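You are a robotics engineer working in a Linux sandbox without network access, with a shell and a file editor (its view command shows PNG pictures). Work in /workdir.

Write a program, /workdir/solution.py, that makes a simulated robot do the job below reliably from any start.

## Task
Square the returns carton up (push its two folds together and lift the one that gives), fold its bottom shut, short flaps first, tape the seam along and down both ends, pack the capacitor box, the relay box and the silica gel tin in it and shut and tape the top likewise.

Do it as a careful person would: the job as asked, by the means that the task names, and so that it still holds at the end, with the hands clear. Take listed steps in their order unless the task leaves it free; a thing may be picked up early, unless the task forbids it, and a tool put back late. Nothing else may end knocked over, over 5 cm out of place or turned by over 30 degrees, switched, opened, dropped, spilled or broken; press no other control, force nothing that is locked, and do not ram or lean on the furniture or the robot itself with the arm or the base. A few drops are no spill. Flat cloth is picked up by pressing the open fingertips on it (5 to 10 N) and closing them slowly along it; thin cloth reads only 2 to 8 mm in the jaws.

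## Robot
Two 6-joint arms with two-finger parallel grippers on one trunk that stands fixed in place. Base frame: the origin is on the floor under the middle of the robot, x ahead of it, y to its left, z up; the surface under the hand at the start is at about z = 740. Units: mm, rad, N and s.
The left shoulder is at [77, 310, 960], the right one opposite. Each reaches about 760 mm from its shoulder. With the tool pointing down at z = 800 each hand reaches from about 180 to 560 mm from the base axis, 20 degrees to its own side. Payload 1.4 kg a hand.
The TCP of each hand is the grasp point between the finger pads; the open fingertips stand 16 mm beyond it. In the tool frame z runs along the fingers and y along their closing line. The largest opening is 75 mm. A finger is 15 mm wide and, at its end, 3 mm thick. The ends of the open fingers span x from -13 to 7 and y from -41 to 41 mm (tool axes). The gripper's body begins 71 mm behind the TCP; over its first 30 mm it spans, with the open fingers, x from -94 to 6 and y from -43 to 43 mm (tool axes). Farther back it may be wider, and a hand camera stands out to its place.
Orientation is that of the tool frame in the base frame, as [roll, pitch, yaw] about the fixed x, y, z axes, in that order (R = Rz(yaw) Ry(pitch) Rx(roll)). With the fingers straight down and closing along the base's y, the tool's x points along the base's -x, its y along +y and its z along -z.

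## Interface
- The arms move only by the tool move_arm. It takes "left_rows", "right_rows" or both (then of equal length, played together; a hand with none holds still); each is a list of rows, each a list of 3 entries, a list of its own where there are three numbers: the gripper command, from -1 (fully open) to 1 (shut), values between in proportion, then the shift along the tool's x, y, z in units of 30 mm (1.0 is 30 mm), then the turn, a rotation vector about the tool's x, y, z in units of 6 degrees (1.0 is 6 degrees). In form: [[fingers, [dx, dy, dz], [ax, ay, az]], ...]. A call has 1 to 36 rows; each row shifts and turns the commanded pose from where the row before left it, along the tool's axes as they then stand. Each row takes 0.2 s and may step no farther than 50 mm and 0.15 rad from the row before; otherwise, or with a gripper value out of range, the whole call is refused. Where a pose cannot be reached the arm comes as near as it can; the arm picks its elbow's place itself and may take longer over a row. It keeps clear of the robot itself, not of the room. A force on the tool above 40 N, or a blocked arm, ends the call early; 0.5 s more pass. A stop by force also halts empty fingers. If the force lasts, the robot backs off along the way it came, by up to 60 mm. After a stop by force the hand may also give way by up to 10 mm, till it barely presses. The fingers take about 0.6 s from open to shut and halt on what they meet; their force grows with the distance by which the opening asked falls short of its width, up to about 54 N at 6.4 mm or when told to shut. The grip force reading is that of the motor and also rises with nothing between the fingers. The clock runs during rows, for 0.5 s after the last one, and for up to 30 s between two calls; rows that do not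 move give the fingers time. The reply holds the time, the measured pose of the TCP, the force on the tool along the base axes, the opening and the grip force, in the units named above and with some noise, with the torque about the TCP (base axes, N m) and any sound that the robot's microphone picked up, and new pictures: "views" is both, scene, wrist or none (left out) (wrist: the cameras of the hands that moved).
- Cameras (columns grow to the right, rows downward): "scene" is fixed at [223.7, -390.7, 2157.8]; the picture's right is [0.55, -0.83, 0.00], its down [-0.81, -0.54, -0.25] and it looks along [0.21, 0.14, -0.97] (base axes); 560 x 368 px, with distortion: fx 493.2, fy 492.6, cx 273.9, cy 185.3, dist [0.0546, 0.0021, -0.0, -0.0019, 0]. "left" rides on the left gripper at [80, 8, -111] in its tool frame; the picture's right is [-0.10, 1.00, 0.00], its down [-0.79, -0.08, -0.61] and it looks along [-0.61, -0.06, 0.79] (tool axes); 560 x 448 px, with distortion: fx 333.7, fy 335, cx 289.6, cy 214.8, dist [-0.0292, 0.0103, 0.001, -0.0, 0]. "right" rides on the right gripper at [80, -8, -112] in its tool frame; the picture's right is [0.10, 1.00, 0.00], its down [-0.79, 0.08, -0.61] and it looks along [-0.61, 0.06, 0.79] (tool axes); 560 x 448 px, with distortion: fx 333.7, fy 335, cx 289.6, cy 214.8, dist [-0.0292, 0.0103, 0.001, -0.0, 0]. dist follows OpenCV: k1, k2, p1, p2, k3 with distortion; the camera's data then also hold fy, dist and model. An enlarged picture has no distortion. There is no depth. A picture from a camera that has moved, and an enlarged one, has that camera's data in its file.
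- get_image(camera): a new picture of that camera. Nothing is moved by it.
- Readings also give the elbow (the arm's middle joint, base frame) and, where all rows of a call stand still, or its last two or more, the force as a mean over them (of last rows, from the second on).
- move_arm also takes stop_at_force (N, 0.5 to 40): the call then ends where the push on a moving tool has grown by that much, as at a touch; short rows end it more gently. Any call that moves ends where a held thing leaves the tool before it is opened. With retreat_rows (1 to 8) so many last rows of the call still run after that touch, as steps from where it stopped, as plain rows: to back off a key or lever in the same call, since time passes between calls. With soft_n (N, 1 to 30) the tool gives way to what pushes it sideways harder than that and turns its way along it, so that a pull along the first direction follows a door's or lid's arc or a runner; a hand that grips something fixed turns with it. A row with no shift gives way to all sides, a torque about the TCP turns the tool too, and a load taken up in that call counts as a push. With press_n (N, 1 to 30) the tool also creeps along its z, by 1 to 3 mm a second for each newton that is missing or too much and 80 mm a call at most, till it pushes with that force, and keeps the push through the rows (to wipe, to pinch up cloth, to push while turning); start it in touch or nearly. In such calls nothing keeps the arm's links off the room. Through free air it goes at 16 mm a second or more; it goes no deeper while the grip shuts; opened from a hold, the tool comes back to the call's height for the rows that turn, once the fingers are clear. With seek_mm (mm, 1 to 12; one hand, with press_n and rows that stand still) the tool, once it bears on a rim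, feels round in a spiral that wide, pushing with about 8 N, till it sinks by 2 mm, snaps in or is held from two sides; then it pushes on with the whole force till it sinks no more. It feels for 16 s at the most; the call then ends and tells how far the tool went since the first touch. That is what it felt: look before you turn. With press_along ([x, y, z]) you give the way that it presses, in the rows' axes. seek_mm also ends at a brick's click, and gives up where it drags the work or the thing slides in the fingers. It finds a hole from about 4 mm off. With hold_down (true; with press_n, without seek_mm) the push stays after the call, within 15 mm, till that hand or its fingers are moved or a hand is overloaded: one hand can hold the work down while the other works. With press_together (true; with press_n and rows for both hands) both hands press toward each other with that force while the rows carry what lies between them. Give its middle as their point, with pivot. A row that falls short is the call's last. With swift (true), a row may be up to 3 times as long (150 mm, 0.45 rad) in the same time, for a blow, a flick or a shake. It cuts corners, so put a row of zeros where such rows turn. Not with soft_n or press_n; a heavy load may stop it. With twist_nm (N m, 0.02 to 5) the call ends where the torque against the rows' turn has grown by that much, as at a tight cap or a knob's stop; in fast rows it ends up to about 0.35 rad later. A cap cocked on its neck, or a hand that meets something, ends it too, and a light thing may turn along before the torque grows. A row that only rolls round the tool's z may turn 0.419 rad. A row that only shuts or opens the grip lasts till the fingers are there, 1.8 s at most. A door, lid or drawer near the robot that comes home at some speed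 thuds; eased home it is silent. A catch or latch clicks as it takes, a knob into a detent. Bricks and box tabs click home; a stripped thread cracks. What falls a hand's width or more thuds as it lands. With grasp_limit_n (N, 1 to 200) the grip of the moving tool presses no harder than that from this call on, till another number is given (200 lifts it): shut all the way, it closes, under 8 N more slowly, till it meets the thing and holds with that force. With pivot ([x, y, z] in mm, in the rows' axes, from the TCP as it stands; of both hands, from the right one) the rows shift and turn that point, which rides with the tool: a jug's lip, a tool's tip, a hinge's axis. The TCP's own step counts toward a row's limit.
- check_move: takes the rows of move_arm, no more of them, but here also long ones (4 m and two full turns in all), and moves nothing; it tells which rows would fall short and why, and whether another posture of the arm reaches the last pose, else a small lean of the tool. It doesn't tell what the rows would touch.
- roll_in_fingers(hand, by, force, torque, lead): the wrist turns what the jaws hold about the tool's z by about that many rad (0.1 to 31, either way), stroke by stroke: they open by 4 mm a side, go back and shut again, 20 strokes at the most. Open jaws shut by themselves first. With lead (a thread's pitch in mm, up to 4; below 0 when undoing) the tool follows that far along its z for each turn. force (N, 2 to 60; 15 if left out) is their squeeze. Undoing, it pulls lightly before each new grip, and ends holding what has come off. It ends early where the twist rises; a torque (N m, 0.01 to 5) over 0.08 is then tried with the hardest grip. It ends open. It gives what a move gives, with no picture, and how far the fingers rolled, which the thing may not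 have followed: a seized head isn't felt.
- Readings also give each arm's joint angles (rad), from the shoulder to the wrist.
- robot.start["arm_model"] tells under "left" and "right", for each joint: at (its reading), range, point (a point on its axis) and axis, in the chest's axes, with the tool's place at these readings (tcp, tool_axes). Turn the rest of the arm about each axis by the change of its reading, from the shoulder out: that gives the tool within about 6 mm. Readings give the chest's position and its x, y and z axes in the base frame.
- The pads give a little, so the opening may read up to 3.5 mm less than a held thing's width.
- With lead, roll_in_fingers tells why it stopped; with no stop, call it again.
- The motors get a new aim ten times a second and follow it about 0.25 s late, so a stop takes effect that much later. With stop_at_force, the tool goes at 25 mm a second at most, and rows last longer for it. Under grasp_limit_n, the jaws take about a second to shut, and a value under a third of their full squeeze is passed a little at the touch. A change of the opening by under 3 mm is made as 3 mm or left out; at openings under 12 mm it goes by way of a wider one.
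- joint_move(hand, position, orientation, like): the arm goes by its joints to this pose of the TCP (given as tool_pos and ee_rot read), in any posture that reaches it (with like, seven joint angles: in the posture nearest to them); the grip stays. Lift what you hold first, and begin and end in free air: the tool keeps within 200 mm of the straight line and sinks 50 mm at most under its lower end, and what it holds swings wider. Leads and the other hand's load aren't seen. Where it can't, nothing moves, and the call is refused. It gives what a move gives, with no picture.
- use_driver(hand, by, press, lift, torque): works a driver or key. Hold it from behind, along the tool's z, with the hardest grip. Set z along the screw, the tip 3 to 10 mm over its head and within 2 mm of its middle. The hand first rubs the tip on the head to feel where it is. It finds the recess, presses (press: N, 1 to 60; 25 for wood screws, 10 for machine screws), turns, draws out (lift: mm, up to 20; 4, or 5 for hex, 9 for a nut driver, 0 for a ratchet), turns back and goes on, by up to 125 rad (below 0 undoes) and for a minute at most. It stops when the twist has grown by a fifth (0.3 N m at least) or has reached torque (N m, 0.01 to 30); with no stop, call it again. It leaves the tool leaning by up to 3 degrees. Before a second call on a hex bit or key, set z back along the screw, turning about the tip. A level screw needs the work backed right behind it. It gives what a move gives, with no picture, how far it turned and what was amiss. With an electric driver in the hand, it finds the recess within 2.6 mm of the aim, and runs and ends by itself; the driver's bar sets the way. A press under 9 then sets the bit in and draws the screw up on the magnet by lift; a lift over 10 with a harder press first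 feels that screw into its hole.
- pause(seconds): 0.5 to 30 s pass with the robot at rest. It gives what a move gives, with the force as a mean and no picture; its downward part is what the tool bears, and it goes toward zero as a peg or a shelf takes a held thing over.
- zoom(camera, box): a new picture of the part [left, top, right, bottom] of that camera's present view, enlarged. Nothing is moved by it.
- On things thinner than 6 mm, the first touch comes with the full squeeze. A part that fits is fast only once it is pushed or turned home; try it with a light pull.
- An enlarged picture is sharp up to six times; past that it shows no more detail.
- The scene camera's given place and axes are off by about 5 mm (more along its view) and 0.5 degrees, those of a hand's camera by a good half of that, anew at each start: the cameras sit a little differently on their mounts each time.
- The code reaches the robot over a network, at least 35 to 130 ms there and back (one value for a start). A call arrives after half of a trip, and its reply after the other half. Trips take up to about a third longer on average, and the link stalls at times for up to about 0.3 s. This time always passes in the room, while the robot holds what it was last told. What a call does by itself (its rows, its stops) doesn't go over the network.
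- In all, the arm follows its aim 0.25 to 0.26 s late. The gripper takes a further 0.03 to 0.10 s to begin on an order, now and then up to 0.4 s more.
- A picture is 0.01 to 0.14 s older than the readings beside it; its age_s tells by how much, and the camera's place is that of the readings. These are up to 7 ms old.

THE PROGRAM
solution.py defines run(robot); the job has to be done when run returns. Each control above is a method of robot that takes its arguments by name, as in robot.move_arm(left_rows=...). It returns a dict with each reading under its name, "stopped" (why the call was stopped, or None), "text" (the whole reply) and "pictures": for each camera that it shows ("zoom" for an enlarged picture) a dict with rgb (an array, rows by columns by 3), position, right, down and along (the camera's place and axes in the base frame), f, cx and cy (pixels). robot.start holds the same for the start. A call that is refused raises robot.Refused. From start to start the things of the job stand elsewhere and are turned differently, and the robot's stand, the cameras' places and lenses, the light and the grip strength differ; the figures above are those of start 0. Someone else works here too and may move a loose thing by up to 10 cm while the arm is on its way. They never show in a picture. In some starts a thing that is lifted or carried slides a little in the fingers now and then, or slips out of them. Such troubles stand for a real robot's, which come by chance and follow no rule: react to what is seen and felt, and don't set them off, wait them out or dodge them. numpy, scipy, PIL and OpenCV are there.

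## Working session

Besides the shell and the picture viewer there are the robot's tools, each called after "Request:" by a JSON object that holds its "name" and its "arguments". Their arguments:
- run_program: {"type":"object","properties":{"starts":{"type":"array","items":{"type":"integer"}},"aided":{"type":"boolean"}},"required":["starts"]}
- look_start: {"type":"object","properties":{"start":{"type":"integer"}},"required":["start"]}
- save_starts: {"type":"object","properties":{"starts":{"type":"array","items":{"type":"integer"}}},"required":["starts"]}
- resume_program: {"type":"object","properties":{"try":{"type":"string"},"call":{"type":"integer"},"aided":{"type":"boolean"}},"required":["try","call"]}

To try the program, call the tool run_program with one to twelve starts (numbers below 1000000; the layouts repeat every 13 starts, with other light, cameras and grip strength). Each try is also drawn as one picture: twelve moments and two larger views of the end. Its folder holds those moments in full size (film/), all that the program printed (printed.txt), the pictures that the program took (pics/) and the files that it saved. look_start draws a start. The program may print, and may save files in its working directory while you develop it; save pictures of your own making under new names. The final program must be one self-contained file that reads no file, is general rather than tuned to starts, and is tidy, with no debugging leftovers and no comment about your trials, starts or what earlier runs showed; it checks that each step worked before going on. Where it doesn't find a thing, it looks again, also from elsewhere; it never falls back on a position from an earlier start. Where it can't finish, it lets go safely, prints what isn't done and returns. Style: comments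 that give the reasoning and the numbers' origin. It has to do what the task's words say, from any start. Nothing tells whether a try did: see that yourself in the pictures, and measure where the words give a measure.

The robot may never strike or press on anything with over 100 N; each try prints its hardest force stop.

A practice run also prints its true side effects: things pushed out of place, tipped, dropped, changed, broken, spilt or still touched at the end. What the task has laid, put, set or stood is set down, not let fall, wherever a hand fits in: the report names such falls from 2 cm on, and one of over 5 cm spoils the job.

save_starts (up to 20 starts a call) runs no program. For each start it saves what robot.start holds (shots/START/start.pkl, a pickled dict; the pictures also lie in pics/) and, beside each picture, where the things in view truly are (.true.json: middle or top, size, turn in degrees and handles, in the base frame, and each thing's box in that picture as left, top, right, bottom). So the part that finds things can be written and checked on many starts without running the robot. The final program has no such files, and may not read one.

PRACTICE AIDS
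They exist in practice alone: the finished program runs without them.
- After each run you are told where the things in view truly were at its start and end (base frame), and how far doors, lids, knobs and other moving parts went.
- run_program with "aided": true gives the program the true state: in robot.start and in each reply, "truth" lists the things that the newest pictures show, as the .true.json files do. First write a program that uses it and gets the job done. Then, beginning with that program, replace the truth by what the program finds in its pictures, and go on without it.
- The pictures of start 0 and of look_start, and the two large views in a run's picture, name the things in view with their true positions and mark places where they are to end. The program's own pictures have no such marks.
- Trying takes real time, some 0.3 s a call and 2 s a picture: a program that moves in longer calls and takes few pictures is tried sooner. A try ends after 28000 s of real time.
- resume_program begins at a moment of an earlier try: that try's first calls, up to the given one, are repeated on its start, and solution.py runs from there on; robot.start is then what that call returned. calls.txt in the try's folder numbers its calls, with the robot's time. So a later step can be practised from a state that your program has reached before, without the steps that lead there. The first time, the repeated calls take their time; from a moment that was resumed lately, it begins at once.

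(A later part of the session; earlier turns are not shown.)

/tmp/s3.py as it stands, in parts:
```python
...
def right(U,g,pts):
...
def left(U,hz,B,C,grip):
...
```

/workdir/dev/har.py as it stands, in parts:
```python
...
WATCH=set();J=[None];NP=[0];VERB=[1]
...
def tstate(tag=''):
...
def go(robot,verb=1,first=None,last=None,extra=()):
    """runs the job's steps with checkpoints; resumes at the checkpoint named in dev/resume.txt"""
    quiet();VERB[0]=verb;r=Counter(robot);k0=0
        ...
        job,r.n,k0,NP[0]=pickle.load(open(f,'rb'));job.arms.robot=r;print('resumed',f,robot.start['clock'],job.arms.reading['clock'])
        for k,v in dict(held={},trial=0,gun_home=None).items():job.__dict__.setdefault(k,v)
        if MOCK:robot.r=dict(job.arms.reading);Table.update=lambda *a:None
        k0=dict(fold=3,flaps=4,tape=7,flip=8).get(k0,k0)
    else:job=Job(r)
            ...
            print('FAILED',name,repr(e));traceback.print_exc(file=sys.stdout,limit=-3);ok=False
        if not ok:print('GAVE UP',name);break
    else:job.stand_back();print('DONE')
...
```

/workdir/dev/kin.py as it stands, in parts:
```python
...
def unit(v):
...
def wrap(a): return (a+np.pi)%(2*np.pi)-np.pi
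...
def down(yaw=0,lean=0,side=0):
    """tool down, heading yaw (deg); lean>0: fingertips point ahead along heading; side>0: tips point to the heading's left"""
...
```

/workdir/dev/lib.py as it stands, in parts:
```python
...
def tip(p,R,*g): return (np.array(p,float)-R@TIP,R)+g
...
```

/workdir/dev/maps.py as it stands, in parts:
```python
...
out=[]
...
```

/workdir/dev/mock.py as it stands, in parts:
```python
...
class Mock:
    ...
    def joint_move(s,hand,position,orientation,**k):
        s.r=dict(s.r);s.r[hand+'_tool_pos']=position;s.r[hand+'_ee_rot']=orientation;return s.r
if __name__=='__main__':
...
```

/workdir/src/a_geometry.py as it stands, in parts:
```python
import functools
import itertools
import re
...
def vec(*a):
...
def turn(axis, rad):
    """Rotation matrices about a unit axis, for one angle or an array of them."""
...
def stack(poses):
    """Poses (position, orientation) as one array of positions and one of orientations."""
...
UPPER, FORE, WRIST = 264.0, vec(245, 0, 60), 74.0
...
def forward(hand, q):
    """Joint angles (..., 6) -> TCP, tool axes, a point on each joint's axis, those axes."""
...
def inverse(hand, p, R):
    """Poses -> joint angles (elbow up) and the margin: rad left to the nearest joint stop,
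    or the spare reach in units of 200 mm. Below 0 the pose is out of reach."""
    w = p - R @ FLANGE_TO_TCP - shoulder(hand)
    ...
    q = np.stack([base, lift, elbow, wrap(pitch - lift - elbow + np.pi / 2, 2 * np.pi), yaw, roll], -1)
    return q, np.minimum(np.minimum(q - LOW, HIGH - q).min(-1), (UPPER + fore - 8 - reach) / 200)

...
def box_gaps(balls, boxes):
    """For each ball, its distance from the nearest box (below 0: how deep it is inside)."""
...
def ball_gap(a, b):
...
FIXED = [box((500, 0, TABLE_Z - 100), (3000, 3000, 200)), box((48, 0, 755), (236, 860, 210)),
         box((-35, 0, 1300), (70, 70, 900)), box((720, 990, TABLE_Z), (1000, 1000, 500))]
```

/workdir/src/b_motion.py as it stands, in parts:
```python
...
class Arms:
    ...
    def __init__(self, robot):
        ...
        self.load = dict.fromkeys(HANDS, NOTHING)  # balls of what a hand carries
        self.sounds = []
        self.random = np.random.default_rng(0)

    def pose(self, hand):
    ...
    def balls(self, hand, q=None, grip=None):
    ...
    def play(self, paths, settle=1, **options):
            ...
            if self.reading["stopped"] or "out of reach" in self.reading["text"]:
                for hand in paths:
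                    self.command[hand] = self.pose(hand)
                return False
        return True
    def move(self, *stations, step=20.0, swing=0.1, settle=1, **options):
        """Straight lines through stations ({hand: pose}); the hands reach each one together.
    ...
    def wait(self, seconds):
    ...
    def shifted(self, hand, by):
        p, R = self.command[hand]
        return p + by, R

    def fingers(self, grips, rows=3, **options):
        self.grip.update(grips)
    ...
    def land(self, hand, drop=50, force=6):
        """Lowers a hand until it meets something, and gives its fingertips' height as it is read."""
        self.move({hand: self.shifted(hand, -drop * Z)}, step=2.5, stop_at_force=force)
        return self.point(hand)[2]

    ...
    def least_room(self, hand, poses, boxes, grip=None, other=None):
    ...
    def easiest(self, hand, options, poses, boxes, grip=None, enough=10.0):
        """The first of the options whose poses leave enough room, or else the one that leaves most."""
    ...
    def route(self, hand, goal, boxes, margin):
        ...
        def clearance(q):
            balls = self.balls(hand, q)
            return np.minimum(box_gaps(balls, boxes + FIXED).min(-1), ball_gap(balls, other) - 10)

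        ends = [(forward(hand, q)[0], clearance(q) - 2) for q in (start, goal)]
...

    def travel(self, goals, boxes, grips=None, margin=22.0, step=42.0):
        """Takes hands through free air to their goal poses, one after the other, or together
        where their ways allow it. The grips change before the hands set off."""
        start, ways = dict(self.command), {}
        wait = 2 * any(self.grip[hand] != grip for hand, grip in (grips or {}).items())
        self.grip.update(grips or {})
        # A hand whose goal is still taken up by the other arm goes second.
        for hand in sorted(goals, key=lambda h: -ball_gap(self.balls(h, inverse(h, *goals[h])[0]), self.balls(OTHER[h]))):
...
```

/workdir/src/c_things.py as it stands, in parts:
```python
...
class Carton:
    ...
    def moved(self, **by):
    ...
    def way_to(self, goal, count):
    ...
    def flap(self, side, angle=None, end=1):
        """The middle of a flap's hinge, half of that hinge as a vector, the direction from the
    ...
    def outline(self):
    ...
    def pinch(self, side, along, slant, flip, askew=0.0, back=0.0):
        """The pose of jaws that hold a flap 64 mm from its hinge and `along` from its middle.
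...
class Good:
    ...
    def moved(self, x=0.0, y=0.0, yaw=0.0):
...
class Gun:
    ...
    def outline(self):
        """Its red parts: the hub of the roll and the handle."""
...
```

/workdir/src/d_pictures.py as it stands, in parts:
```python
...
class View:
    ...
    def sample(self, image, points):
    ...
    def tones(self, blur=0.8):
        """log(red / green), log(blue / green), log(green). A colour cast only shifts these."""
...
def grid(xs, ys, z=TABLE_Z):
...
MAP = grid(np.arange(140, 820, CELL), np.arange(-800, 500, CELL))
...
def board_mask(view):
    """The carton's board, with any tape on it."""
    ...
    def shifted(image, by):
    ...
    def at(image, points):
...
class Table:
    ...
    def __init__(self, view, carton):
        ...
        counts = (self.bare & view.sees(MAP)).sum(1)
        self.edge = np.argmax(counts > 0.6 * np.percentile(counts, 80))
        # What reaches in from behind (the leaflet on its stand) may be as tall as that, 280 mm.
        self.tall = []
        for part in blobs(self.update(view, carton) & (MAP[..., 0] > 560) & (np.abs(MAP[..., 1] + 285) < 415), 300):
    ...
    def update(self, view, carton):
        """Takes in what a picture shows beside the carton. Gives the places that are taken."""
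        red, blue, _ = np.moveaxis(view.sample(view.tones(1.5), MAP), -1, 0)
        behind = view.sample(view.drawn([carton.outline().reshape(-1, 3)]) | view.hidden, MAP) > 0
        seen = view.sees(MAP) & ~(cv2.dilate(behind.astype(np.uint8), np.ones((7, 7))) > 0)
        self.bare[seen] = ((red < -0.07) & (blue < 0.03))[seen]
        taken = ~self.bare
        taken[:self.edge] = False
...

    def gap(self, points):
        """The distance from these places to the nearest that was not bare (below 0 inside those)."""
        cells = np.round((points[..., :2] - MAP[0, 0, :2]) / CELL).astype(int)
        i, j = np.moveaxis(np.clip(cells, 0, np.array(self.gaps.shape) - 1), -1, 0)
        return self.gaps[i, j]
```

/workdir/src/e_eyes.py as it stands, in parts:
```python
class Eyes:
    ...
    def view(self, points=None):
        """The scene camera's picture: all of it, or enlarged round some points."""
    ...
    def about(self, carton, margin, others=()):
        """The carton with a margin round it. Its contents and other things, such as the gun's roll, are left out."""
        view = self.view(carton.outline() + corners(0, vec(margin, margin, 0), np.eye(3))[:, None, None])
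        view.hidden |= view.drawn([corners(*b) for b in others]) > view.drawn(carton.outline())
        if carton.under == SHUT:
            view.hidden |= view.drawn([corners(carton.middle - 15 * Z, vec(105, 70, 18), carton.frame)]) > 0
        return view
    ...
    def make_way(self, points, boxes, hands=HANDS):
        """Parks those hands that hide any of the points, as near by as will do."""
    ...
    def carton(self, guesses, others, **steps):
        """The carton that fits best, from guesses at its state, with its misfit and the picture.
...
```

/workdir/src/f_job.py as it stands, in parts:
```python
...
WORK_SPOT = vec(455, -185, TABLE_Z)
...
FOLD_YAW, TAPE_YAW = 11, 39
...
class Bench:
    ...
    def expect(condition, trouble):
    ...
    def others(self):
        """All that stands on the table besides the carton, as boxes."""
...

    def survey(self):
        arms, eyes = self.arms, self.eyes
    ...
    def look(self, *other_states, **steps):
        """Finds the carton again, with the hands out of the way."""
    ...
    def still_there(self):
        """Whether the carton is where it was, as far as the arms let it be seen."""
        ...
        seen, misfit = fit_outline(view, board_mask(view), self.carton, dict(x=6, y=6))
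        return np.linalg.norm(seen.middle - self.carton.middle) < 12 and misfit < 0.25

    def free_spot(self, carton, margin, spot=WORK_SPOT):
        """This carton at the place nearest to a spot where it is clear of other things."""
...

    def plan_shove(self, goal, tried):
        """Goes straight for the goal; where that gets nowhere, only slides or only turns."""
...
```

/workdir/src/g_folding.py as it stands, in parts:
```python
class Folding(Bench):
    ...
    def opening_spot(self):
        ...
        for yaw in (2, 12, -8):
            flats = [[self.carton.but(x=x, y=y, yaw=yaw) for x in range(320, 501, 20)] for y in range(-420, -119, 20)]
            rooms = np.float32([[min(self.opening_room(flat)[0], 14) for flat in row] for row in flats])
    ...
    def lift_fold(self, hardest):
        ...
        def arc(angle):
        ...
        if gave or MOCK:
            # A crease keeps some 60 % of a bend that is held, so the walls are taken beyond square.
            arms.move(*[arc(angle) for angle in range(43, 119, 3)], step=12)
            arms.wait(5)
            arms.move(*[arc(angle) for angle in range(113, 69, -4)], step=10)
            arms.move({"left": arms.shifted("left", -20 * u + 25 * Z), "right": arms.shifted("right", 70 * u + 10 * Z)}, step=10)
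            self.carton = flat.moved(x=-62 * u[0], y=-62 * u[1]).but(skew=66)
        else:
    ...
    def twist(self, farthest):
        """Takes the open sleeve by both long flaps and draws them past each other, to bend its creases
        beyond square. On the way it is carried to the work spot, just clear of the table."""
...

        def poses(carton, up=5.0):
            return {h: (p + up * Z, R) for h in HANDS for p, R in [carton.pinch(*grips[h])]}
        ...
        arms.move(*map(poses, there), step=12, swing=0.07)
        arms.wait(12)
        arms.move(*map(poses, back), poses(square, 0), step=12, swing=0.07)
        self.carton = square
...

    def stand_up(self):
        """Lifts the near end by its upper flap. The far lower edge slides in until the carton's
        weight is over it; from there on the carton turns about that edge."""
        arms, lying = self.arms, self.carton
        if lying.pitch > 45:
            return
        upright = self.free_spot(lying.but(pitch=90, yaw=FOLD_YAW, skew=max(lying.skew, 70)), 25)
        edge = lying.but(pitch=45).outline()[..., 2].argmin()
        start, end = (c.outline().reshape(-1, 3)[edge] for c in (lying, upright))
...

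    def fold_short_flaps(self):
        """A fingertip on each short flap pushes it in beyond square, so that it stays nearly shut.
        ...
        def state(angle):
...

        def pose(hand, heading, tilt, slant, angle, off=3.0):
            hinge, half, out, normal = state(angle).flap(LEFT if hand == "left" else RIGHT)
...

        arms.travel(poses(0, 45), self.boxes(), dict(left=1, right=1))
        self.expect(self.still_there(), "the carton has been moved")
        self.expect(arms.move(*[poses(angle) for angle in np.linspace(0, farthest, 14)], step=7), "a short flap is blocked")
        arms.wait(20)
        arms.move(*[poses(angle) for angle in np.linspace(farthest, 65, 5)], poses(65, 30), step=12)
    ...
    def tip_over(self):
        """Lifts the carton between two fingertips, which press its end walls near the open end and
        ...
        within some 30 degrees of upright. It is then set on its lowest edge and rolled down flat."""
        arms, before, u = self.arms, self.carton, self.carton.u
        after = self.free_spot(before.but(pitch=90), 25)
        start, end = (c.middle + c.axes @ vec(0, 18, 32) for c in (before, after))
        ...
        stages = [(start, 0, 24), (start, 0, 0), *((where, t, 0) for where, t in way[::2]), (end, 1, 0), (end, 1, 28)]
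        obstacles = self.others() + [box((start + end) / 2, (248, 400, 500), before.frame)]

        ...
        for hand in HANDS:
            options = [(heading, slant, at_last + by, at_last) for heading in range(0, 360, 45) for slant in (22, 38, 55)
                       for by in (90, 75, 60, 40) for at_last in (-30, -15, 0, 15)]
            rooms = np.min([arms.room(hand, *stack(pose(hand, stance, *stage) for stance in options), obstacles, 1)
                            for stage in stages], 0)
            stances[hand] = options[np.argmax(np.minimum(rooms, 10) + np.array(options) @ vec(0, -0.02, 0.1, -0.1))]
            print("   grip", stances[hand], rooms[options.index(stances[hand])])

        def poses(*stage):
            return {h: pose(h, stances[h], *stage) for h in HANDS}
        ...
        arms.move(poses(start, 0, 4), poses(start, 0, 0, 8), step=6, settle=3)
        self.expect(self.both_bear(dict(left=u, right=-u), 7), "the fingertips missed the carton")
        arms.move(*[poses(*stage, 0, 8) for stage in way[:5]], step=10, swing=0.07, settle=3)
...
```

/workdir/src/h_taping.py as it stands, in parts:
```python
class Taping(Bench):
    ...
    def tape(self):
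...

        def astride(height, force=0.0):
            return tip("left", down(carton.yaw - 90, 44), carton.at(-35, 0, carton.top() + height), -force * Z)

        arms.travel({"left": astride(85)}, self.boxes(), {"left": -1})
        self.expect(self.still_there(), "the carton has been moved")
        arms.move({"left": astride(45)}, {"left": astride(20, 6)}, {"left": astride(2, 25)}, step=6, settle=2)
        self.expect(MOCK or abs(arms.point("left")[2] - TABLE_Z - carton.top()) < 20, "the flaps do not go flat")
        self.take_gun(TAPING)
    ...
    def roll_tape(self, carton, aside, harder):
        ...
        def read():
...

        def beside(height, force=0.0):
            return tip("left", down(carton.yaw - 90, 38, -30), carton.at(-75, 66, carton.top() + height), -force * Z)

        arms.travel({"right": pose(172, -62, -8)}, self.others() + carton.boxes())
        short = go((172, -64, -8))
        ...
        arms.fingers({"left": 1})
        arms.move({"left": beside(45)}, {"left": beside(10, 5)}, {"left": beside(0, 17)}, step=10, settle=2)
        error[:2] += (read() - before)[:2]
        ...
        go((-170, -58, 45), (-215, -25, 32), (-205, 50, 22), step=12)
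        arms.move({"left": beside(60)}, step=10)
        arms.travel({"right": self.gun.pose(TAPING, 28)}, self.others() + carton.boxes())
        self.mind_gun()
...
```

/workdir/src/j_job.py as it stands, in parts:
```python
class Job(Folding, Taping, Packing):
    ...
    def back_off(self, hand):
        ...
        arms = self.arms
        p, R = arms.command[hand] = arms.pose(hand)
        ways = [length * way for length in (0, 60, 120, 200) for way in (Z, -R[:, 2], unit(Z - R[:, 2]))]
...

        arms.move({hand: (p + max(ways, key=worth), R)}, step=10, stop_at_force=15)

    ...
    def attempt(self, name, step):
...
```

View /tmp/a.png

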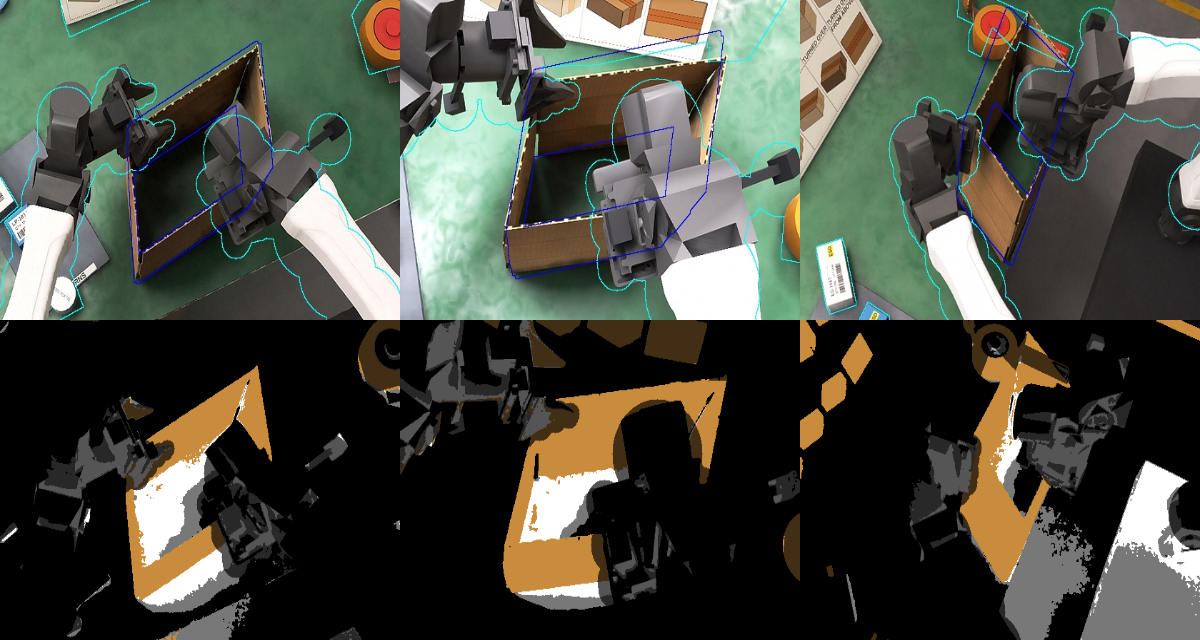

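```bash
cd /workdir; cp -r src /tmp/src_071; python3 - <<'E'
import sys
sys.path.insert(0,'dev'); from sub import *
# --- motion
sub('a_geometry.py',"import functools\n","import contextlib\nimport functools\n")
sub('a_geometry.py','''    or the spare reach in units of 200 mm. Below 0 the pose is out of reach."""''','''    or, in units of 200 mm, the spare reach or the wrist's distance from the arm's own base.
    Below 0 the pose is out of reach."""''')
sub('a_geometry.py',"(UPPER + fore - 8 - reach) / 200)","np.minimum(UPPER + fore - 8 - reach, x - 60) / 200)")
sub('b_motion.py',"        self.sounds = []\n","        self.unsure = set()  # hands whose commanded pose is known only roughly\n        self.sounds = []\n")
sub('b_motion.py','''                for hand in paths:
                    self.command[hand] = self.pose(hand)
''','''                # The robot takes its command back to about where the tool has got to.
                self.command.update({hand: self.pose(hand) for hand in paths})
                self.unsure.update(paths)
''')
sub('b_motion.py','''        self.move({hand: self.shifted(hand, -drop * Z)}, step=2.5, stop_at_force=force)
''','''        p, R = self.command[hand]
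        self.move({hand: (p - drop * Z, R)}, step=2.5, stop_at_force=force)
        self.command[hand] = vec(p[0], p[1], self.command[hand][0][2]), R  # a touch leaves it on its line
''')
sub('b_motion.py','''            balls = self.balls(hand, q)
            return np.minimum(box_gaps(balls, boxes + FIXED).min(-1), ball_gap(balls, other) - 10)
''','''            balls, spare = self.balls(hand, q), inverse(hand, *forward(hand, q)[:2])[1]
            return np.min([box_gaps(balls, boxes + FIXED).min(-1), ball_gap(balls, other) - 10, 1000 * spare], 0)
''')
sub('b_motion.py','''    def travel(self''','''    def reset(self, hand):
        """Rows are steps, so an error in the commanded pose would last. A move by joints sets it anew."""
        p, R = self.command[hand]
        self.unsure.remove(hand)
        with contextlib.suppress(self.robot.Refused):
            self.reading = self.robot.joint_move(hand=hand, position=p.tolist(), like=list(self.reading[hand + "_joint angles"]),
                                                 orientation=Rotation.from_matrix(R).as_euler("xyz").tolist())

    def travel(self''')
sub('b_motion.py','''        start, ways = dict(self.command), {}
''','''        start, ways = dict(self.command), {}
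        for hand in self.unsure & set(goals):
            self.reset(hand)
''')
sub('j_job.py',"p, R = arms.command[hand] = arms.pose(hand)","p, R = arms.pose(hand)")
sub('j_job.py',"arms.move({hand: (p + max(ways, key=worth), R)}, step=10, stop_at_force=15)","arms.move({hand: (p, R)}, step=10)\n        arms.move({hand: (p + max(ways, key=worth), R)}, step=10, stop_at_force=15)")
# --- eyes
sub('e_eyes.py','''with a margin round it. Its contents and other things, such as the gun's roll, are left out."""''','''with a margin round it. Left out are its contents, other things such as
        the gun's roll, and what is too dark to show a colour."""''')
sub('e_eyes.py','''        if carton.under == SHUT:
''','''        view.hidden |= (view.tones()[..., 2] < -1.6) & ~board_mask(view)
        if carton.under == SHUT:
''')
sub('f_job.py',"< 12 and misfit < 0.25","< 12 and misfit < 0.5")
# --- table
sub('d_pictures.py',"red, blue, _ = np.moveaxis(view.sample(view.tones(1.5), MAP), -1, 0)","red, blue, light = np.moveaxis(view.sample(view.tones(1.5), MAP), -1, 0)")
sub('d_pictures.py',"        self.bare[seen] = ((red < -0.07) & (blue < 0.03))[seen]\n","""        # The mat is green, though glare may bleach it nearly white.
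        green = (red + blue < np.interp(light, (-0.3, -0.1), (-0.15, -0.06))) & (red < 0.04) & (blue < -0.03)
        self.bare[seen] = green[seen]
""")
E
cat dev/maps.py; grep -n "table.gap\|table.edge" src/*.py | cut -c1-150
```

```text
# maps.py RUN:START:STEP ... : table maps of checkpoints
import sys,pickle
sys.path.insert(0,'/workdir/dev')
from dbg import *
out=[]
for a in sys.argv[1:]:
    r,s,k=a.split(':');j=pickle.load(open(f'/workdir/runs/{int(r):03d}_start{s}/ck_{k}.pkl','rb'))[0]
    im=np.full(MAP.shape[:2]+(3,),255,np.uint8);im[~j.table.bare]=200;im[j.table.gaps<0]=(60,60,200)
    for p in j.carton.rim():
        i,jj=np.round((p[:2]-MAP[0,0,:2])/CELL).astype(int)
        if 0<=i<im.shape[0]:im[i,jj]=(255,0,0)
    im[(np.abs(MAP[...,0]-455)<3)&(np.abs(MAP[...,1]+185)<30)|(np.abs(MAP[...,0]-455)<30)&(np.abs(MAP[...,1]+185)<3)]=0
    im=np.ascontiguousarray(im[::-1,::-1]);cv2.putText(im,a,(2,12),0,.4,(0,120,0));im[0]=im[:,0]=0;out.append(im)
while len(out)%4:out.append(out[0]*0)
cv2.imwrite('/tmp/a.png',np.vstack([np.hstack(out[i:i+4]) for i in range(0,len(out),4)]))
src/f_job.py:87:        gaps = np.minimum(self.table.gap(places[:, None] + carton.rim() - carton.at(0, 0, 0)).min(-1), margin)
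src/f_job.py:137:            tightest = min(self.table.gap(now.rim()).min(), 0) - 8
src/f_job.py:138:            grips, way = self.shove_grips([*itertools.takewhile(lambda c: self.table.gap(c.rim()).min() > tightest, way)], tried)
src/g_folding.py:20:        bare = min(self.table.gap(landings).min() - 8, self.table.gap(flat.rim() - 15 * flat.u).min() + 14)
src/i_packing.py:83:                  for yaw in ([0] if good.round else range(0, 180, 30)) if x > MAP[self.table.edge, 0, 0] + 35]
src/i_packing.py:90:        bare = np.array([self.table.gap(place.top + place.rim()[0]).min() > 0 for place in places])
```

```bash
cd /workdir; sed -i 's/self\.table\.gap(/self.gap(/g' src/f_job.py src/g_folding.py; python3 - <<'E'
import sys
sys.path.insert(0,'dev'); from sub import *
sub('f_job.py','''    def survey(self):''','''    def gap(self, points):
        """How far places on the table are from all else that is on it."""
        level = points * vec(1, 1, 0) + (TABLE_Z + 20) * Z
        return np.minimum(self.table.gap(points), box_gaps((level, 0), self.others()))

    def survey(self):''')
cut('f_job.py','    def free_spot(','    def plan_shove(','''    def free_spot(self, carton, margin):
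        """This carton at the place nearest to the work spot where it is clear of other things,
        well on the table and within both hands' reach."""
        places = grid(np.arange(max(400, self.table.near + 110), 491, 5), np.arange(-275, -109, 5)).reshape(-1, 3)
        gaps = np.minimum(self.gap(places[:, None] + carton.rim() - carton.at(0, 0, 0)).min(-1), margin)
        x, y, _ = places[np.argmax(gaps - 0.15 * np.linalg.norm((places - WORK_SPOT) * vec(2, 1, 0), axis=-1))]
        return carton.but(x=x, y=y)

    @staticmethod
    def touches(carton):
        """Where fingertips may press the carton to shift it, in its own frame: (place, push,
        orientations of the hand), and the pairs of these that go together."""
        leans = list(itertools.product((0, -22, 22), (0, -25, 25)))
        if carton.skew < 35:  # anywhere on top of the flat carton, but well apart
            R = np.array([turn(X, a * DEG) @ turn(Y, b * DEG) @ down(heading) for a, b in leans for heading in range(0, 360, 45)])
            touches = [(vec(u, v, 10), -Z, R) for u in range(-160, 161, 80) for v in (-100, 0, 100)]
            return touches, [(i, j) for i, j in itertools.permutations(range(len(touches)), 2)
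                             if np.linalg.norm(touches[i][0] - touches[j][0]) > 150]
        touches, half = [], vec(124, 89 if carton.pitch else 52, 0)
        for axis, along, sign in itertools.product((X, Y) if carton.pitch else (X,), (0, -0.4, 0.4, -0.75, 0.75), (-1, 1)):
            inward = sign * axis
            # The fingers slant in toward the wall, so that only a tip touches it. The flat side of
            # a finger holds on the board; its narrow edge slips.
            R = np.array([turn(np.cross(inward, Z), slant * DEG) @ turn(inward, lean * DEG) @ down(90 * axis[0] + heading)
                          for slant in (28, 42, 56) for lean in (0, -22, 22, -45, 45) for heading in (0, -20, 20, 160, 180, 200)])
            touches.append((half * (along * (X + Y - axis) - inward) + (carton.middle[2] - TABLE_Z + 15) * Z, inward, R))
        return touches, [(i, i ^ 1) for i in range(len(touches))]

    def shove_grips(self, way, tried):
        """The two touches that take the carton as far along a way as the arms can go, as
        {hand: (place, push, orientation)}, and that part of the way. Places that were tried in
        vain count for less."""
        arms, (touches, pairs) = self.arms, self.touches(way[0])
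        stages = [(c, out, self.others() + c.boxes()) for c, out in ((way[0], 22), *((c, 0) for c in way))]

        def reach(hand, where, push, R):
            room, score = np.full(len(R), 16.0), np.zeros(len(R))
            for done, (c, out, boxes) in enumerate(stages):
                on = room > 4
                tool = c.frame @ R[on]
                p = c.at(*(where - out * push)) + 8 * Z - tool @ FINGERTIP
                room[on] = np.minimum(room[on], arms.room(hand, p, tool, boxes, 1))
                score = np.where(room > 4, done + room / 20, score)
            pick = np.argmax(score - 0.5 * np.abs(R[:, :, 0] @ push) * (score > 0))
            return score[pick], (where, push, R[pick])

        plans, best = [], {hand: [reach(hand, *touch) for touch in touches] for hand in HANDS}
        for i, j in pairs:
            (a, left), (b, right) = best["left"][i], best["right"][j]
            vain = sum(np.allclose(left[0], where) for where in tried)
            off_middle = np.linalg.norm((left[0] + right[0])[:2]) / 2
            plans.append((min(a, b) * 0.4 ** vain - off_middle / 400, dict(left=left, right=right), way[:int(min(a, b))]))
        for _, grips, part in sorted(plans, key=lambda plan: -plan[0]):
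            if len(part) > 1 and ball_gap(*(
                    arms.balls(h, inverse(h, *stack(tip(h, c.frame @ R, c.at(*where)) for c in part))[0], 1)
                    for h, (where, _, R) in grips.items())).min() > 25:
                return grips, part
        return None, []

''')
sub('d_pictures.py','''        self.edge = np.argmax(counts > 0.6 * np.percentile(counts, 80))
''','''        self.edge = np.argmax(counts > 0.6 * np.percentile(counts, 80))
        self.near = min(MAP[self.edge, 0, 0], 370)
''')
sub('i_packing.py',"MAP[self.table.edge, 0, 0] + 35","self.table.near + 35")
sub('g_folding.py',"for x in range(320, 501, 20)] for y","for x in np.arange(max(360, self.table.near + 70), 501, 20)]\n                     for y")
sub('g_folding.py','''            # A crease keeps some 60 % of a bend that is held, so the walls are taken beyond square.
            arms.move(*[arc(angle) for angle in range(43, 119, 3)], step=12)
            arms.wait(5)
            arms.move(*[arc(angle) for angle in range(113, 69, -4)], step=10)
''','''            # A crease that has been held for some 20 s springs back by about 35 degrees, and by more
            # after a shorter time. So the walls are taken that far beyond square.
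            arms.move(*[arc(angle) for angle in range(43, 119, 3)], step=12)
            arms.wait(22)
            arms.move(*[arc(angle) for angle in range(113, 72, -4)], step=10)
''')
sub('g_folding.py',"flat.moved(x=-62 * u[0], y=-62 * u[1]).but(skew=66)","flat.moved(x=-88 * u[0], y=-88 * u[1]).but(skew=86)")
cut('g_folding.py','''        """Takes the open sleeve by both long flaps''','''        def poses(carton, up=5.0):''','''        """Takes the open sleeve by both short flaps and draws them past each other, to bend its creases
        beyond square. On the way it is carried to the work spot, just clear of the table."""
        arms, now = self.arms, self.carton
        square = self.free_spot(now.but(yaw=FOLD_YAW, skew=90), 25)
        twisted = self.free_spot(now.but(yaw=FOLD_YAW + 0.3 * (90 - farthest), skew=farthest), 25)
        there, back = now.way_to(twisted, 6), twisted.way_to(square, 5)
        stages = [(now, 52), *((c, 0) for c in there + back), (square, 52)]
        grips = {}
        # A flap may be bent outward by 14 degrees, which eases the wrist, and it still springs back.
        for hand, side in (("left", LEFT), ("right", RIGHT)):
            options = list(itertools.product([side], (0, -25, 25), range(-45, 46, 15), (1, -1), (0, -14)))
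            rooms = np.min([arms.room(hand, *stack(c.pinch(*grip, back=out) for grip in options),
                                      self.others() + c.boxes(side), 0) for c, out in stages], 0)
            grips[hand] = options[np.argmax(np.minimum(rooms, 15) - np.abs(options) @ vec(0, 0.03, 0.03, 0, 0.1))]
            print("   grip", grips[hand], rooms.max())

''')
sub('g_folding.py',"        arms.wait(12)\n        arms.move(*map(poses, back)","        arms.wait(15)\n        arms.move(*map(poses, back)")
cut('g_folding.py','    def stand_up(self):','    def fold_short_flaps(','''    def stand_up(self):
        lying = self.carton
        if lying.pitch < 45:
            self.tip_over()
            self.look(lying, skew=8)
        self.expect(self.carton.pitch > 45, "the carton did not stand up")

''')
cut('g_folding.py','        def pose(hand, heading, tilt, slant, angle','        arms.travel(poses(0, 45)','''        def pose(hand, stance, angle, off=3.0):
            heading, tilt, slant = stance
            hinge, half, out, normal = state(angle).flap(LEFT if hand == "left" else RIGHT)
            R = turn(carton.v, -SIDE[hand] * slant * DEG) @ turn(carton.u, tilt * DEG) @ down(carton.yaw - heading * SIDE[hand])
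            return tip(hand, R, hinge + 66 * out - off * normal + aside * unit(half))

        def stance(hand, headings, slants, stages):
            other_half = box(carton.at(200 * SIDE[hand], 0, 300), (400, 600, 600), carton.frame)
            return vec(*arms.easiest(hand, itertools.product(headings, (10, 20, 0, 30), slants),
                                     lambda stance: [pose(hand, stance, *stage) for stage in stages],
                                     self.others() + state(farthest).boxes() + [other_half], 1, 12))

        # Squeezed from end to end, the sleeve shears unless the fingertips hold on the flaps, as only
        # their flat sides do. From 55 degrees on the flaps brace it, and the hands turn to fit in it.
        first = {h: stance(h, (0, 15), (30, 40, 20), ((0, 45), (0,), (30,), (55,))) for h in HANDS}
        last = {h: stance(h, (60, 75, 90, 45, 105, 30), (20, 10, 30, 40), ((65, 30), (90,), (farthest,))) for h in HANDS}

        def poses(angle, off=3.0, turned=1.0):
            return {h: pose(h, first[h] + turned * (last[h] - first[h]), angle, off) for h in HANDS}

        print("   grip", first, last, [round(arms.least_room(h, [poses(a, 3, np.interp(a, (55, 95), (0, 1)))[h] for a in range(0, farthest + 1, 5)], self.others() + state(farthest).boxes(), 1)) for h in HANDS])
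''')
sub('g_folding.py',"arms.travel(poses(0, 45), self.boxes()","arms.travel(poses(0, 45, 0), self.boxes()")
sub('g_folding.py','''        self.expect(arms.move(*[poses(angle) for angle in np.linspace(0, farthest, 14)], step=7), "a short flap is blocked")
''','''        way = [poses(angle, turned=np.interp(angle, (55, 95), (0, 1))) for angle in np.linspace(0, farthest, 14)]
        self.expect(arms.move(*way, step=7), "a short flap is blocked")
''')
sub('g_folding.py',"after = self.free_spot(before.but(pitch=90), 25)","after = self.free_spot(before.but(pitch=90), 25)")
sub('g_folding.py','''            options = [(heading, slant, at_last + by, at_last) for heading in range(0, 360, 45) for slant in (22, 38, 55)
''','''            options = [(heading, slant, at_last + by, at_last) for heading in (0, -20, 20, 160, 180, 200) for slant in (32, 44, 56)
''')
sub('g_folding.py',"np.array(options) @ vec(0, -0.02, 0.1, -0.1))]","np.array(options) @ vec(0, -0.02, 0.1, -0.1)\n                                              - [0.05 * abs(wrap(heading, 180)) for heading, *_ in options])]")
sub('g_folding.py',"[box((start + end) / 2, (248, 400, 500), before.frame)]","[box((start + end) / 2, (248, 400, 500), before.frame)]")
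# --- tape
sub('h_taping.py','''        def astride(height, force=0.0):
            return tip("left", down(carton.yaw - 90, 44), carton.at(-35, 0, carton.top() + height), -force * Z)

        arms.travel({"left": astride(85)}, self.boxes(), {"left": -1})
        self.expect(self.still_there(), "the carton has been moved")
        arms.move({"left": astride(45)}, {"left": astride(20, 6)}, {"left": astride(2, 25)}, step=6, settle=2)
''','''        def astride(lean):
            return [tip("left", down(carton.yaw - 90, lean), carton.at(-35, 0, carton.top() + height), -force * Z)
                    for height, force in ((85, 0), (45, 0), (20, 6), (2, 25))]

        above, *pressing = astride(arms.easiest("left", (44, 50, 56, 62), astride, [], -1, 5))
        arms.travel({"left": above}, self.boxes(), {"left": -1})
        self.expect(self.still_there(), "the carton has been moved")
        arms.move(*[{"left": pose} for pose in pressing], step=6, settle=2)
''')
sub('h_taping.py','''        def beside(height, force=0.0):
            return tip("left", down(carton.yaw - 90, 38, -30), carton.at(-75, 66, carton.top() + height), -force * Z)

''','''        def beside(lean):
            return [tip("left", down(carton.yaw - 90, lean, -30), carton.at(-75, 66, carton.top() + height), -force * Z)
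                    for height, force in ((55, 0), (10, 5), (0, 17))]

        pressing = beside(arms.easiest("left", (38, 45, 52, 59), beside, [], 1, 5))
''')
sub('h_taping.py','''arms.move({"left": beside(45)}, {"left": beside(10, 5)}, {"left": beside(0, 17)}, step=10, settle=2)''','''arms.move(*[{"left": pose} for pose in pressing], step=10, settle=2)''')
sub('h_taping.py','''        arms.move({"left": beside(60)}, step=10)
''','''        arms.move({"left": pressing[0]}, step=10)
        self.eyes.make_way(carton.outline(), self.others() + carton.boxes(), ["left"])
        go((-120, 75, 22), (60, 75, 5), (210, 75, -8), step=25)
''')
E
cat > solution.py <<'E'
import sys; sys.path.insert(0,'/workdir/dev')
from har import *
def run(robot):
    WATCH.update(['lift_fold','twist','fold_short_flaps','bend','tape','tip_over','put_good','take_good','put_gun']);go(robot)
E
python3 - <<'E'
s=open('/workdir/dev/har.py').read()
s=s.replace("job.__dict__.setdefault(k,v)\n","job.__dict__.setdefault(k,v)\n        job.arms.__dict__.setdefault('unsure',set());job.table.__dict__.setdefault('near',MAP[job.table.edge,0,0])\n")
s=s.replace("print('GAVE UP',name);break","print('GAVE UP',name);tstate();job.attempt('stand back',job.stand_back);break")
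open('/workdir/dev/har.py','w').write(s)
s=open('/workdir/dev/mock.py').read()
s=s.replace("s.r=dict(s.r);s.r[hand+'_tool_pos']=position","s.r=dict(s.r);s.r[hand+'_tool_pos']=position")
open('/workdir/dev/mock.py','w').write(s)
E
export OMP_NUM_THREADS=1; time python3 dev/mock.py 6; grep -aE '^==|grip|Trying|shove|GAVE|FAIL' /tmp/mock/out.txt | cut -c1-220
```

```text
WARN hits left -7 ball 15 row 0 of 23   after    rim v006_rim sil(
mock end   back_off:30 STOP t=89 | r [ 
== 0 find the things call=0 t=0 real=0 cpu=0
== 1 open the carton call=15 t=15 real=3 cpu=3
== 2 stand it up call=28 t=60 real=3 cpu=4
   grip (0, 56, 90, 0) -61.215375328546315
   grip (-20, 56, 105, 15) -57.20352266343447
Trying to stand it up: a pose is out of the right arm's reach.
   grip (0, 56, 90, 0) -61.215375328546315
   grip (-20, 56, 105, 15) -57.20352266343447
Trying to stand it up: a pose is out of the right arm's reach.
   grip (0, 56, 90, 0) -61.215375328546315
   grip (-20, 56, 105, 15) -57.20352266343447
Trying to stand it up: a pose is out of the right arm's reach.
   grip (0, 56, 90, 0) -61.215375328546315
   grip (-20, 56, 105, 15) -57.20352266343447
Trying to stand it up: a pose is out of the right arm's reach.
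   grip (0, 56, 90, 0) -61.215375328546315
   grip (-20, 56, 105, 15) -57.20352266343447
Trying to stand it up: a pose is out of the right arm's reach.
GAVE UP stand it up
real	0m6.597s
user	0m6.419s
sys	0m0.164s
```

```bash
cd /workdir; python3 - <<'E'
import sys
sys.path.insert(0,'dev'); from sub import *
cut('g_folding.py','''        arms, before, u = self.arms, self.carton, self.carton.u
        after = self.free_spot''','''        def poses(*stage):''','''        arms, before = self.arms, self.carton
        after = self.free_spot(before.but(pitch=90, yaw=FOLD_YAW), 25)
        start, end = (c.middle + c.axes @ vec(18 / np.tan(c.skew * DEG), 18, 32) for c in (before, after))
        end, edge = end - 6 * Z, after.at(0, -89, -6)
        rolling = [edge + turn(after.u, back * DEG) @ (end - edge) for back in (48, 36, 24, 12, 0)]
        clear = 15 + np.linalg.norm((before.outline() - start) @ np.c_[before.v, Z], axis=-1).max()
        first, last = (vec(x, y, TABLE_Z + clear) for x, y, _ in (start, rolling[0]))
        way = [*((first + t * (last - first), t) for t in np.linspace(0, 1, 5)), *((where, 1) for where in rolling)]
        stages = [(start, 0, 24), (start, 0, 0), *((where, t, 0) for where, t in way[::2]), (end, 1, 0), (end, 1, 28)]

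        def frame(t):
            return turn(Z, t * (after.yaw - before.yaw) * DEG) @ before.frame

        def pose(hand, stance, where, t, out, force=0.0):
            heading, slant, by, at_last = stance
            R = frame(t) @ turn(X, (at_last + (1 - t) * by) * DEG) @ turn(Y, -SIDE[hand] * slant * DEG) @ down(90 + heading)
            inward = SIDE[hand] * frame(t)[:, 0]
            return tip(hand, R, where - (124 + out) * inward, force * inward if force else None)

        def room(hand, options, where, t, out):
            boxes = self.others() + (before.boxes() if where is start else [box(where, (248, 400, 400), frame(t))])
            return arms.room(hand, *stack(pose(hand, stance, where, t, out) for stance in options), boxes, 1)

        # Only the flat side of a finger holds on the board. The more the wrists turn, the less the tips have to slip.
        options = list(itertools.product((0, -20, 20, 160, 180, 200), (32, 44, 56), (90, 75, 60, 40), (-30, -15, 0, 15)))
        worth = vec(*[0.1 * min(by, 150 - before.pitch - 90) - 0.05 * abs(wrap(heading, 180)) - 0.02 * slant
                      for heading, slant, by, _ in options])
        stances = {h: options[np.argmax(np.min([room(h, options, *stage) for stage in stages], 0).clip(max=10) + worth)] for h in HANDS}
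        print("   grip", stances, [min(room(h, [stances[h]], *stage)[0] for stage in stages).round() for h in HANDS])

''')
sub('g_folding.py','''dict(left=u, right=-u), 7), "the fingertips missed''','''dict(left=before.u, right=-before.u), 7), "the fingertips missed''')
sub('g_folding.py',"min(by, 150 - before.pitch - 90)","min(by, 60 - before.pitch)")
E
export OMP_NUM_THREADS=1; for s in 6 7; do python3 dev/mock.py $s; grep -aE '^==|grip|Trying|shove|GAVE|FAIL' /tmp/mock/out.txt | cut -c1-220 | head -40; done
```

```text
WARN hits left -7 ball 15 row 0 of 23   after    rim v006_rim sil(
WARN hits right -3 ball 40 row 6 of 7   after   carry_gun:42 t=216
WARN hits right -3 ball 40 row 0 of 1   after   put_gun:24 t=218 |
WARN arms 1   after        [-126   12   
WARN arms -8   after        [-136  -66   
WARN reach right -0.04 [-13.7  50.5  14.2  46.4  53.9 -12.5]   after   roll_tape:159 t=31
WARN reach right -0.04 [-16.   49.2  20.5  43.7  54.5  -8.1]   after        [210  75  -8]
WARN hits right -3 ball 40 row 6 of 7   after        [210  75  -8]
WARN hits right -3 ball 40 row 0 of 1   after   put_gun:24 t=328 |
WARN hits left -9 ball 36 row 0 of 1   after    land left 762
WARN hits right -5 ball 36 row 0 of 1   after    land right 766
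WARN hits left -12 ball 36 row 0 of 1   after    land left 752
WARN hits right -7 ball 36 row 0 of 1   after    land right 759
WARN hits left -6 ball 36 row 0 of 1   after    land left 767
WARN hits right -2 ball 36 row 0 of 1   after    land right 770
WARN reach left 0.02 [-28.8  53.8 126.5 -87.  -34.4  82.3]   after   fold_long_flap:231
mock end   back_off:30 STOP t=733 | r [
== 0 find the things call=0 t=0 real=0 cpu=0
== 1 open the carton call=15 t=15 real=2 cpu=3
== 2 stand it up call=28 t=60 real=3 cpu=4
   grip {'left': (0, 44, 75, -15), 'right': (20, 32, 60, 15)} [np.float64(14.0), np.float64(-12.0)]
== 3 square it up call=35 t=87 real=4 cpu=5
== 4 fold the bottom's short flaps call=35 t=87 real=4 cpu=5
   grip {'left': array([ 0., 10., 40.]), 'right': array([ 0., 30., 30.])} {'left': array([75., 20., 30.]), 'right': array([90., 10., 30.])} [8, 10]
== 5 fold the bottom's far flap call=41 t=103 real=5 cpu=5
== 6 fold the bottom's near flap call=55 t=140 real=5 cpu=5
== 7 tape the bottom call=64 t=159 real=5 cpu=6
  shove C(485,-110,y39,p90,s90) -> C(481,-158,y17,p90,s90) [(array([-124.,  -36.,  151.]), array([ 0.7,  0. , -0.7])), (array([124., -36., 151.]), array([-0.8,  0.4, -0.5]))]
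  shove C(485,-110,y39,p90,s90) -> C(482,-146,y22,p90,s90) [(array([-124.,  -36.,  151.]), array([ 0.7,  0. , -0.7])), (array([124., -36., 151.]), array([-0.6,  0.4, -0.7]))]
  shove C(485,-110,y39,p90,s90) -> C(485,-110,y39,p90,s90) [(array([-124.,    0.,  151.]), array([ 0.7,  0. , -0.7])), (array([124.,   0., 151.]), array([-0.6,  0.7, -0.4]))]
== 8 turn it over call=154 t=341 real=8 cpu=8
  shove C(490,-110,y11,p-90,s90) -> C(490,-110,y11,p-90,s90) [(array([-124.,  -67.,  151.]), array([ 0.7,  0. , -0.7])), (array([124., -67., 151.]), array([-0.6,  0.7, -0.4]))]
   grip {'left': (0, 44, 90, -15), 'right': (0, 32, 60, 15)} [np.float64(13.0), np.float64(8.0)]
== 9 pack the capacitor box call=171 t=382 real=10 cpu=10
   grip (0, 30, -6) [ 5.1 16.8 25.5  6.8 -7.1 -7.6]
   grip 23 (180, 30, 0) [330.  80. 786.] 60 (180, 30, 0)
== 10 pack the relay box call=201 t=462 real=11 cpu=11
   grip (0, 25, -12) [15.6 27.4 21.7 12.4  0.1  0.1]
   grip 24 (0, 0, 0) [330.  80. 780.] 30 (0, 0, 0)
== 11 pack the silica gel tin call=233 t=541 real=12 cpu=12
   grip (180, 25, 12) [ 4.7 21.5 26.7 10.4  1.2  1.2]
   grip 23 (0, 30, 0) [330.  80. 791.] 0 (270, 30, 0)
== 12 fold the top's short flaps call=265 t=622 real=13 cpu=13
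   grip {'left': array([ 0., 10., 30.]), 'right': array([ 0., 20., 30.])} {'left': array([60., 10., 30.]), 'right': array([60., 10., 30.])} [15, 15]
== 13 fold the top's far flap call=272 t=641 real=13 cpu=14
== 14 fold the top's near flap call=286 t=674 real=14 cpu=14
== 15 tape the top call=295 t=694 real=14 cpu=14
  shove C(485,-125,y39,p90,s90) -> C(488,-118,y25,p90,s90) [(array([-124.,  -67.,   68.]), array([ 0.7,  0. , -0.7])), (array([124., -67.,  68.]), array([-0.8,  0.4, -0.5]))]
Trying to tape the top: the hands cannot get at the carton to shift it.
Trying to tape the top: the hands cannot get at the carton to shift it.
Trying to tape the top: the hands cannot get at the carton to shift it.
Trying to tape the top: the hands cannot get at the carton to shift it.
Trying to tape the top: the hands cannot get at the carton to shift it.
GAVE UP tape the top
WARN reach left -1.6 [-18.3  62.3  13.8 179.6   7.8 -35.1]   after   let_go:41 t=127 | 
WARN reach left -1.54 [ -17.7   61.9   13.8 -176.5    7.7  -36.5]   after   back_off:29 t=137 
WARN reach left -0.45 [ 12.6 100.3  13.8 -66.3 -68.2 -42.7]   after Trying to stand it u
WARN reach left -0.45 [ 12.6 100.3  13.8 -66.3 -68.2 -42.7]   after   let_go:41 t=146 | 
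WARN reach left -0.44 [ 12.6  99.4  13.8 -65.4 -68.2 -42.7]   after   back_off:29 t=146 
WARN reach left -0.41 [ 12.6  94.1  13.8 -60.1 -68.2 -42.7]   after Trying to stand it u
WARN reach left -0.41 [ 12.6  94.1  13.8 -60.1 -68.2 -42.7]   after   let_go:41 t=154 | 
WARN reach left -0.41 [ 12.6  93.2  13.8 -59.1 -68.2 -42.7]   after   back_off:29 t=155 
WARN reach left -0.41 [ 12.6  91.2  13.8 -57.2 -68.2 -42.7]   after GAVE UP stand it up
WARN reach left -0.41 [ 12.6  91.2  13.8 -57.2 -68.2 -42.7]   after   let_go:41 t=161 | 
WARN reach left -0.41 [ 12.6  91.2  13.8 -57.2 -68.2 -42.7]   after   back_off:29 t=161 
mock end   back_off:30 STOP t=165 | r [
== 0 find the things call=0 t=0 real=0 cpu=0
== 1 open the carton call=19 t=14 real=3 cpu=3
  shove C(460,-200,y-8,p0,s2) -> C(371,-196,y-5,p0,s2) [(array([-160., -100.,   10.]), array([ 0. , -0.4, -0.9])), (array([160., 100.,  10.]), array([ 0.,  0., -1.]))]
  shove C(460,-200,y-8,p0,s2) -> C(460,-200,y-8,p0,s2) [(array([-160., -100.,   10.]), array([ 0.,  0., -1.])), (array([160., 100.,  10.]), array([ 0.,  0., -1.]))]
== 2 stand it up call=59 t=114 real=5 cpu=5
   grip {'left': (0, 44, 90, -15), 'right': (20, 32, 60, 15)} [np.float64(17.0), np.float64(-24.0)]
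Trying to stand it up: a pose is out of the right arm's reach.
   grip {'left': (0, 44, 90, -15), 'right': (20, 32, 60, 15)} [np.float64(17.0), np.float64(-24.0)]
Trying to stand it up: a pose is out of the right arm's reach.
   grip {'left': (0, 44, 90, -15), 'right': (20, 32, 60, 15)} [np.float64(17.0), np.float64(-24.0)]
Trying to stand it up: a pose is out of the right arm's reach.
   grip {'left': (0, 44, 90, -15), 'right': (20, 32, 60, 15)} [np.float64(17.0), np.float64(-24.0)]
Trying to stand it up: a pose is out of the right arm's reach.
   grip {'left': (0, 44, 90, -15), 'right': (20, 32, 60, 15)} [np.float64(17.0), np.float64(-24.0)]
Trying to stand it up: a pose is out of the right arm's reach.
GAVE UP stand it up
```

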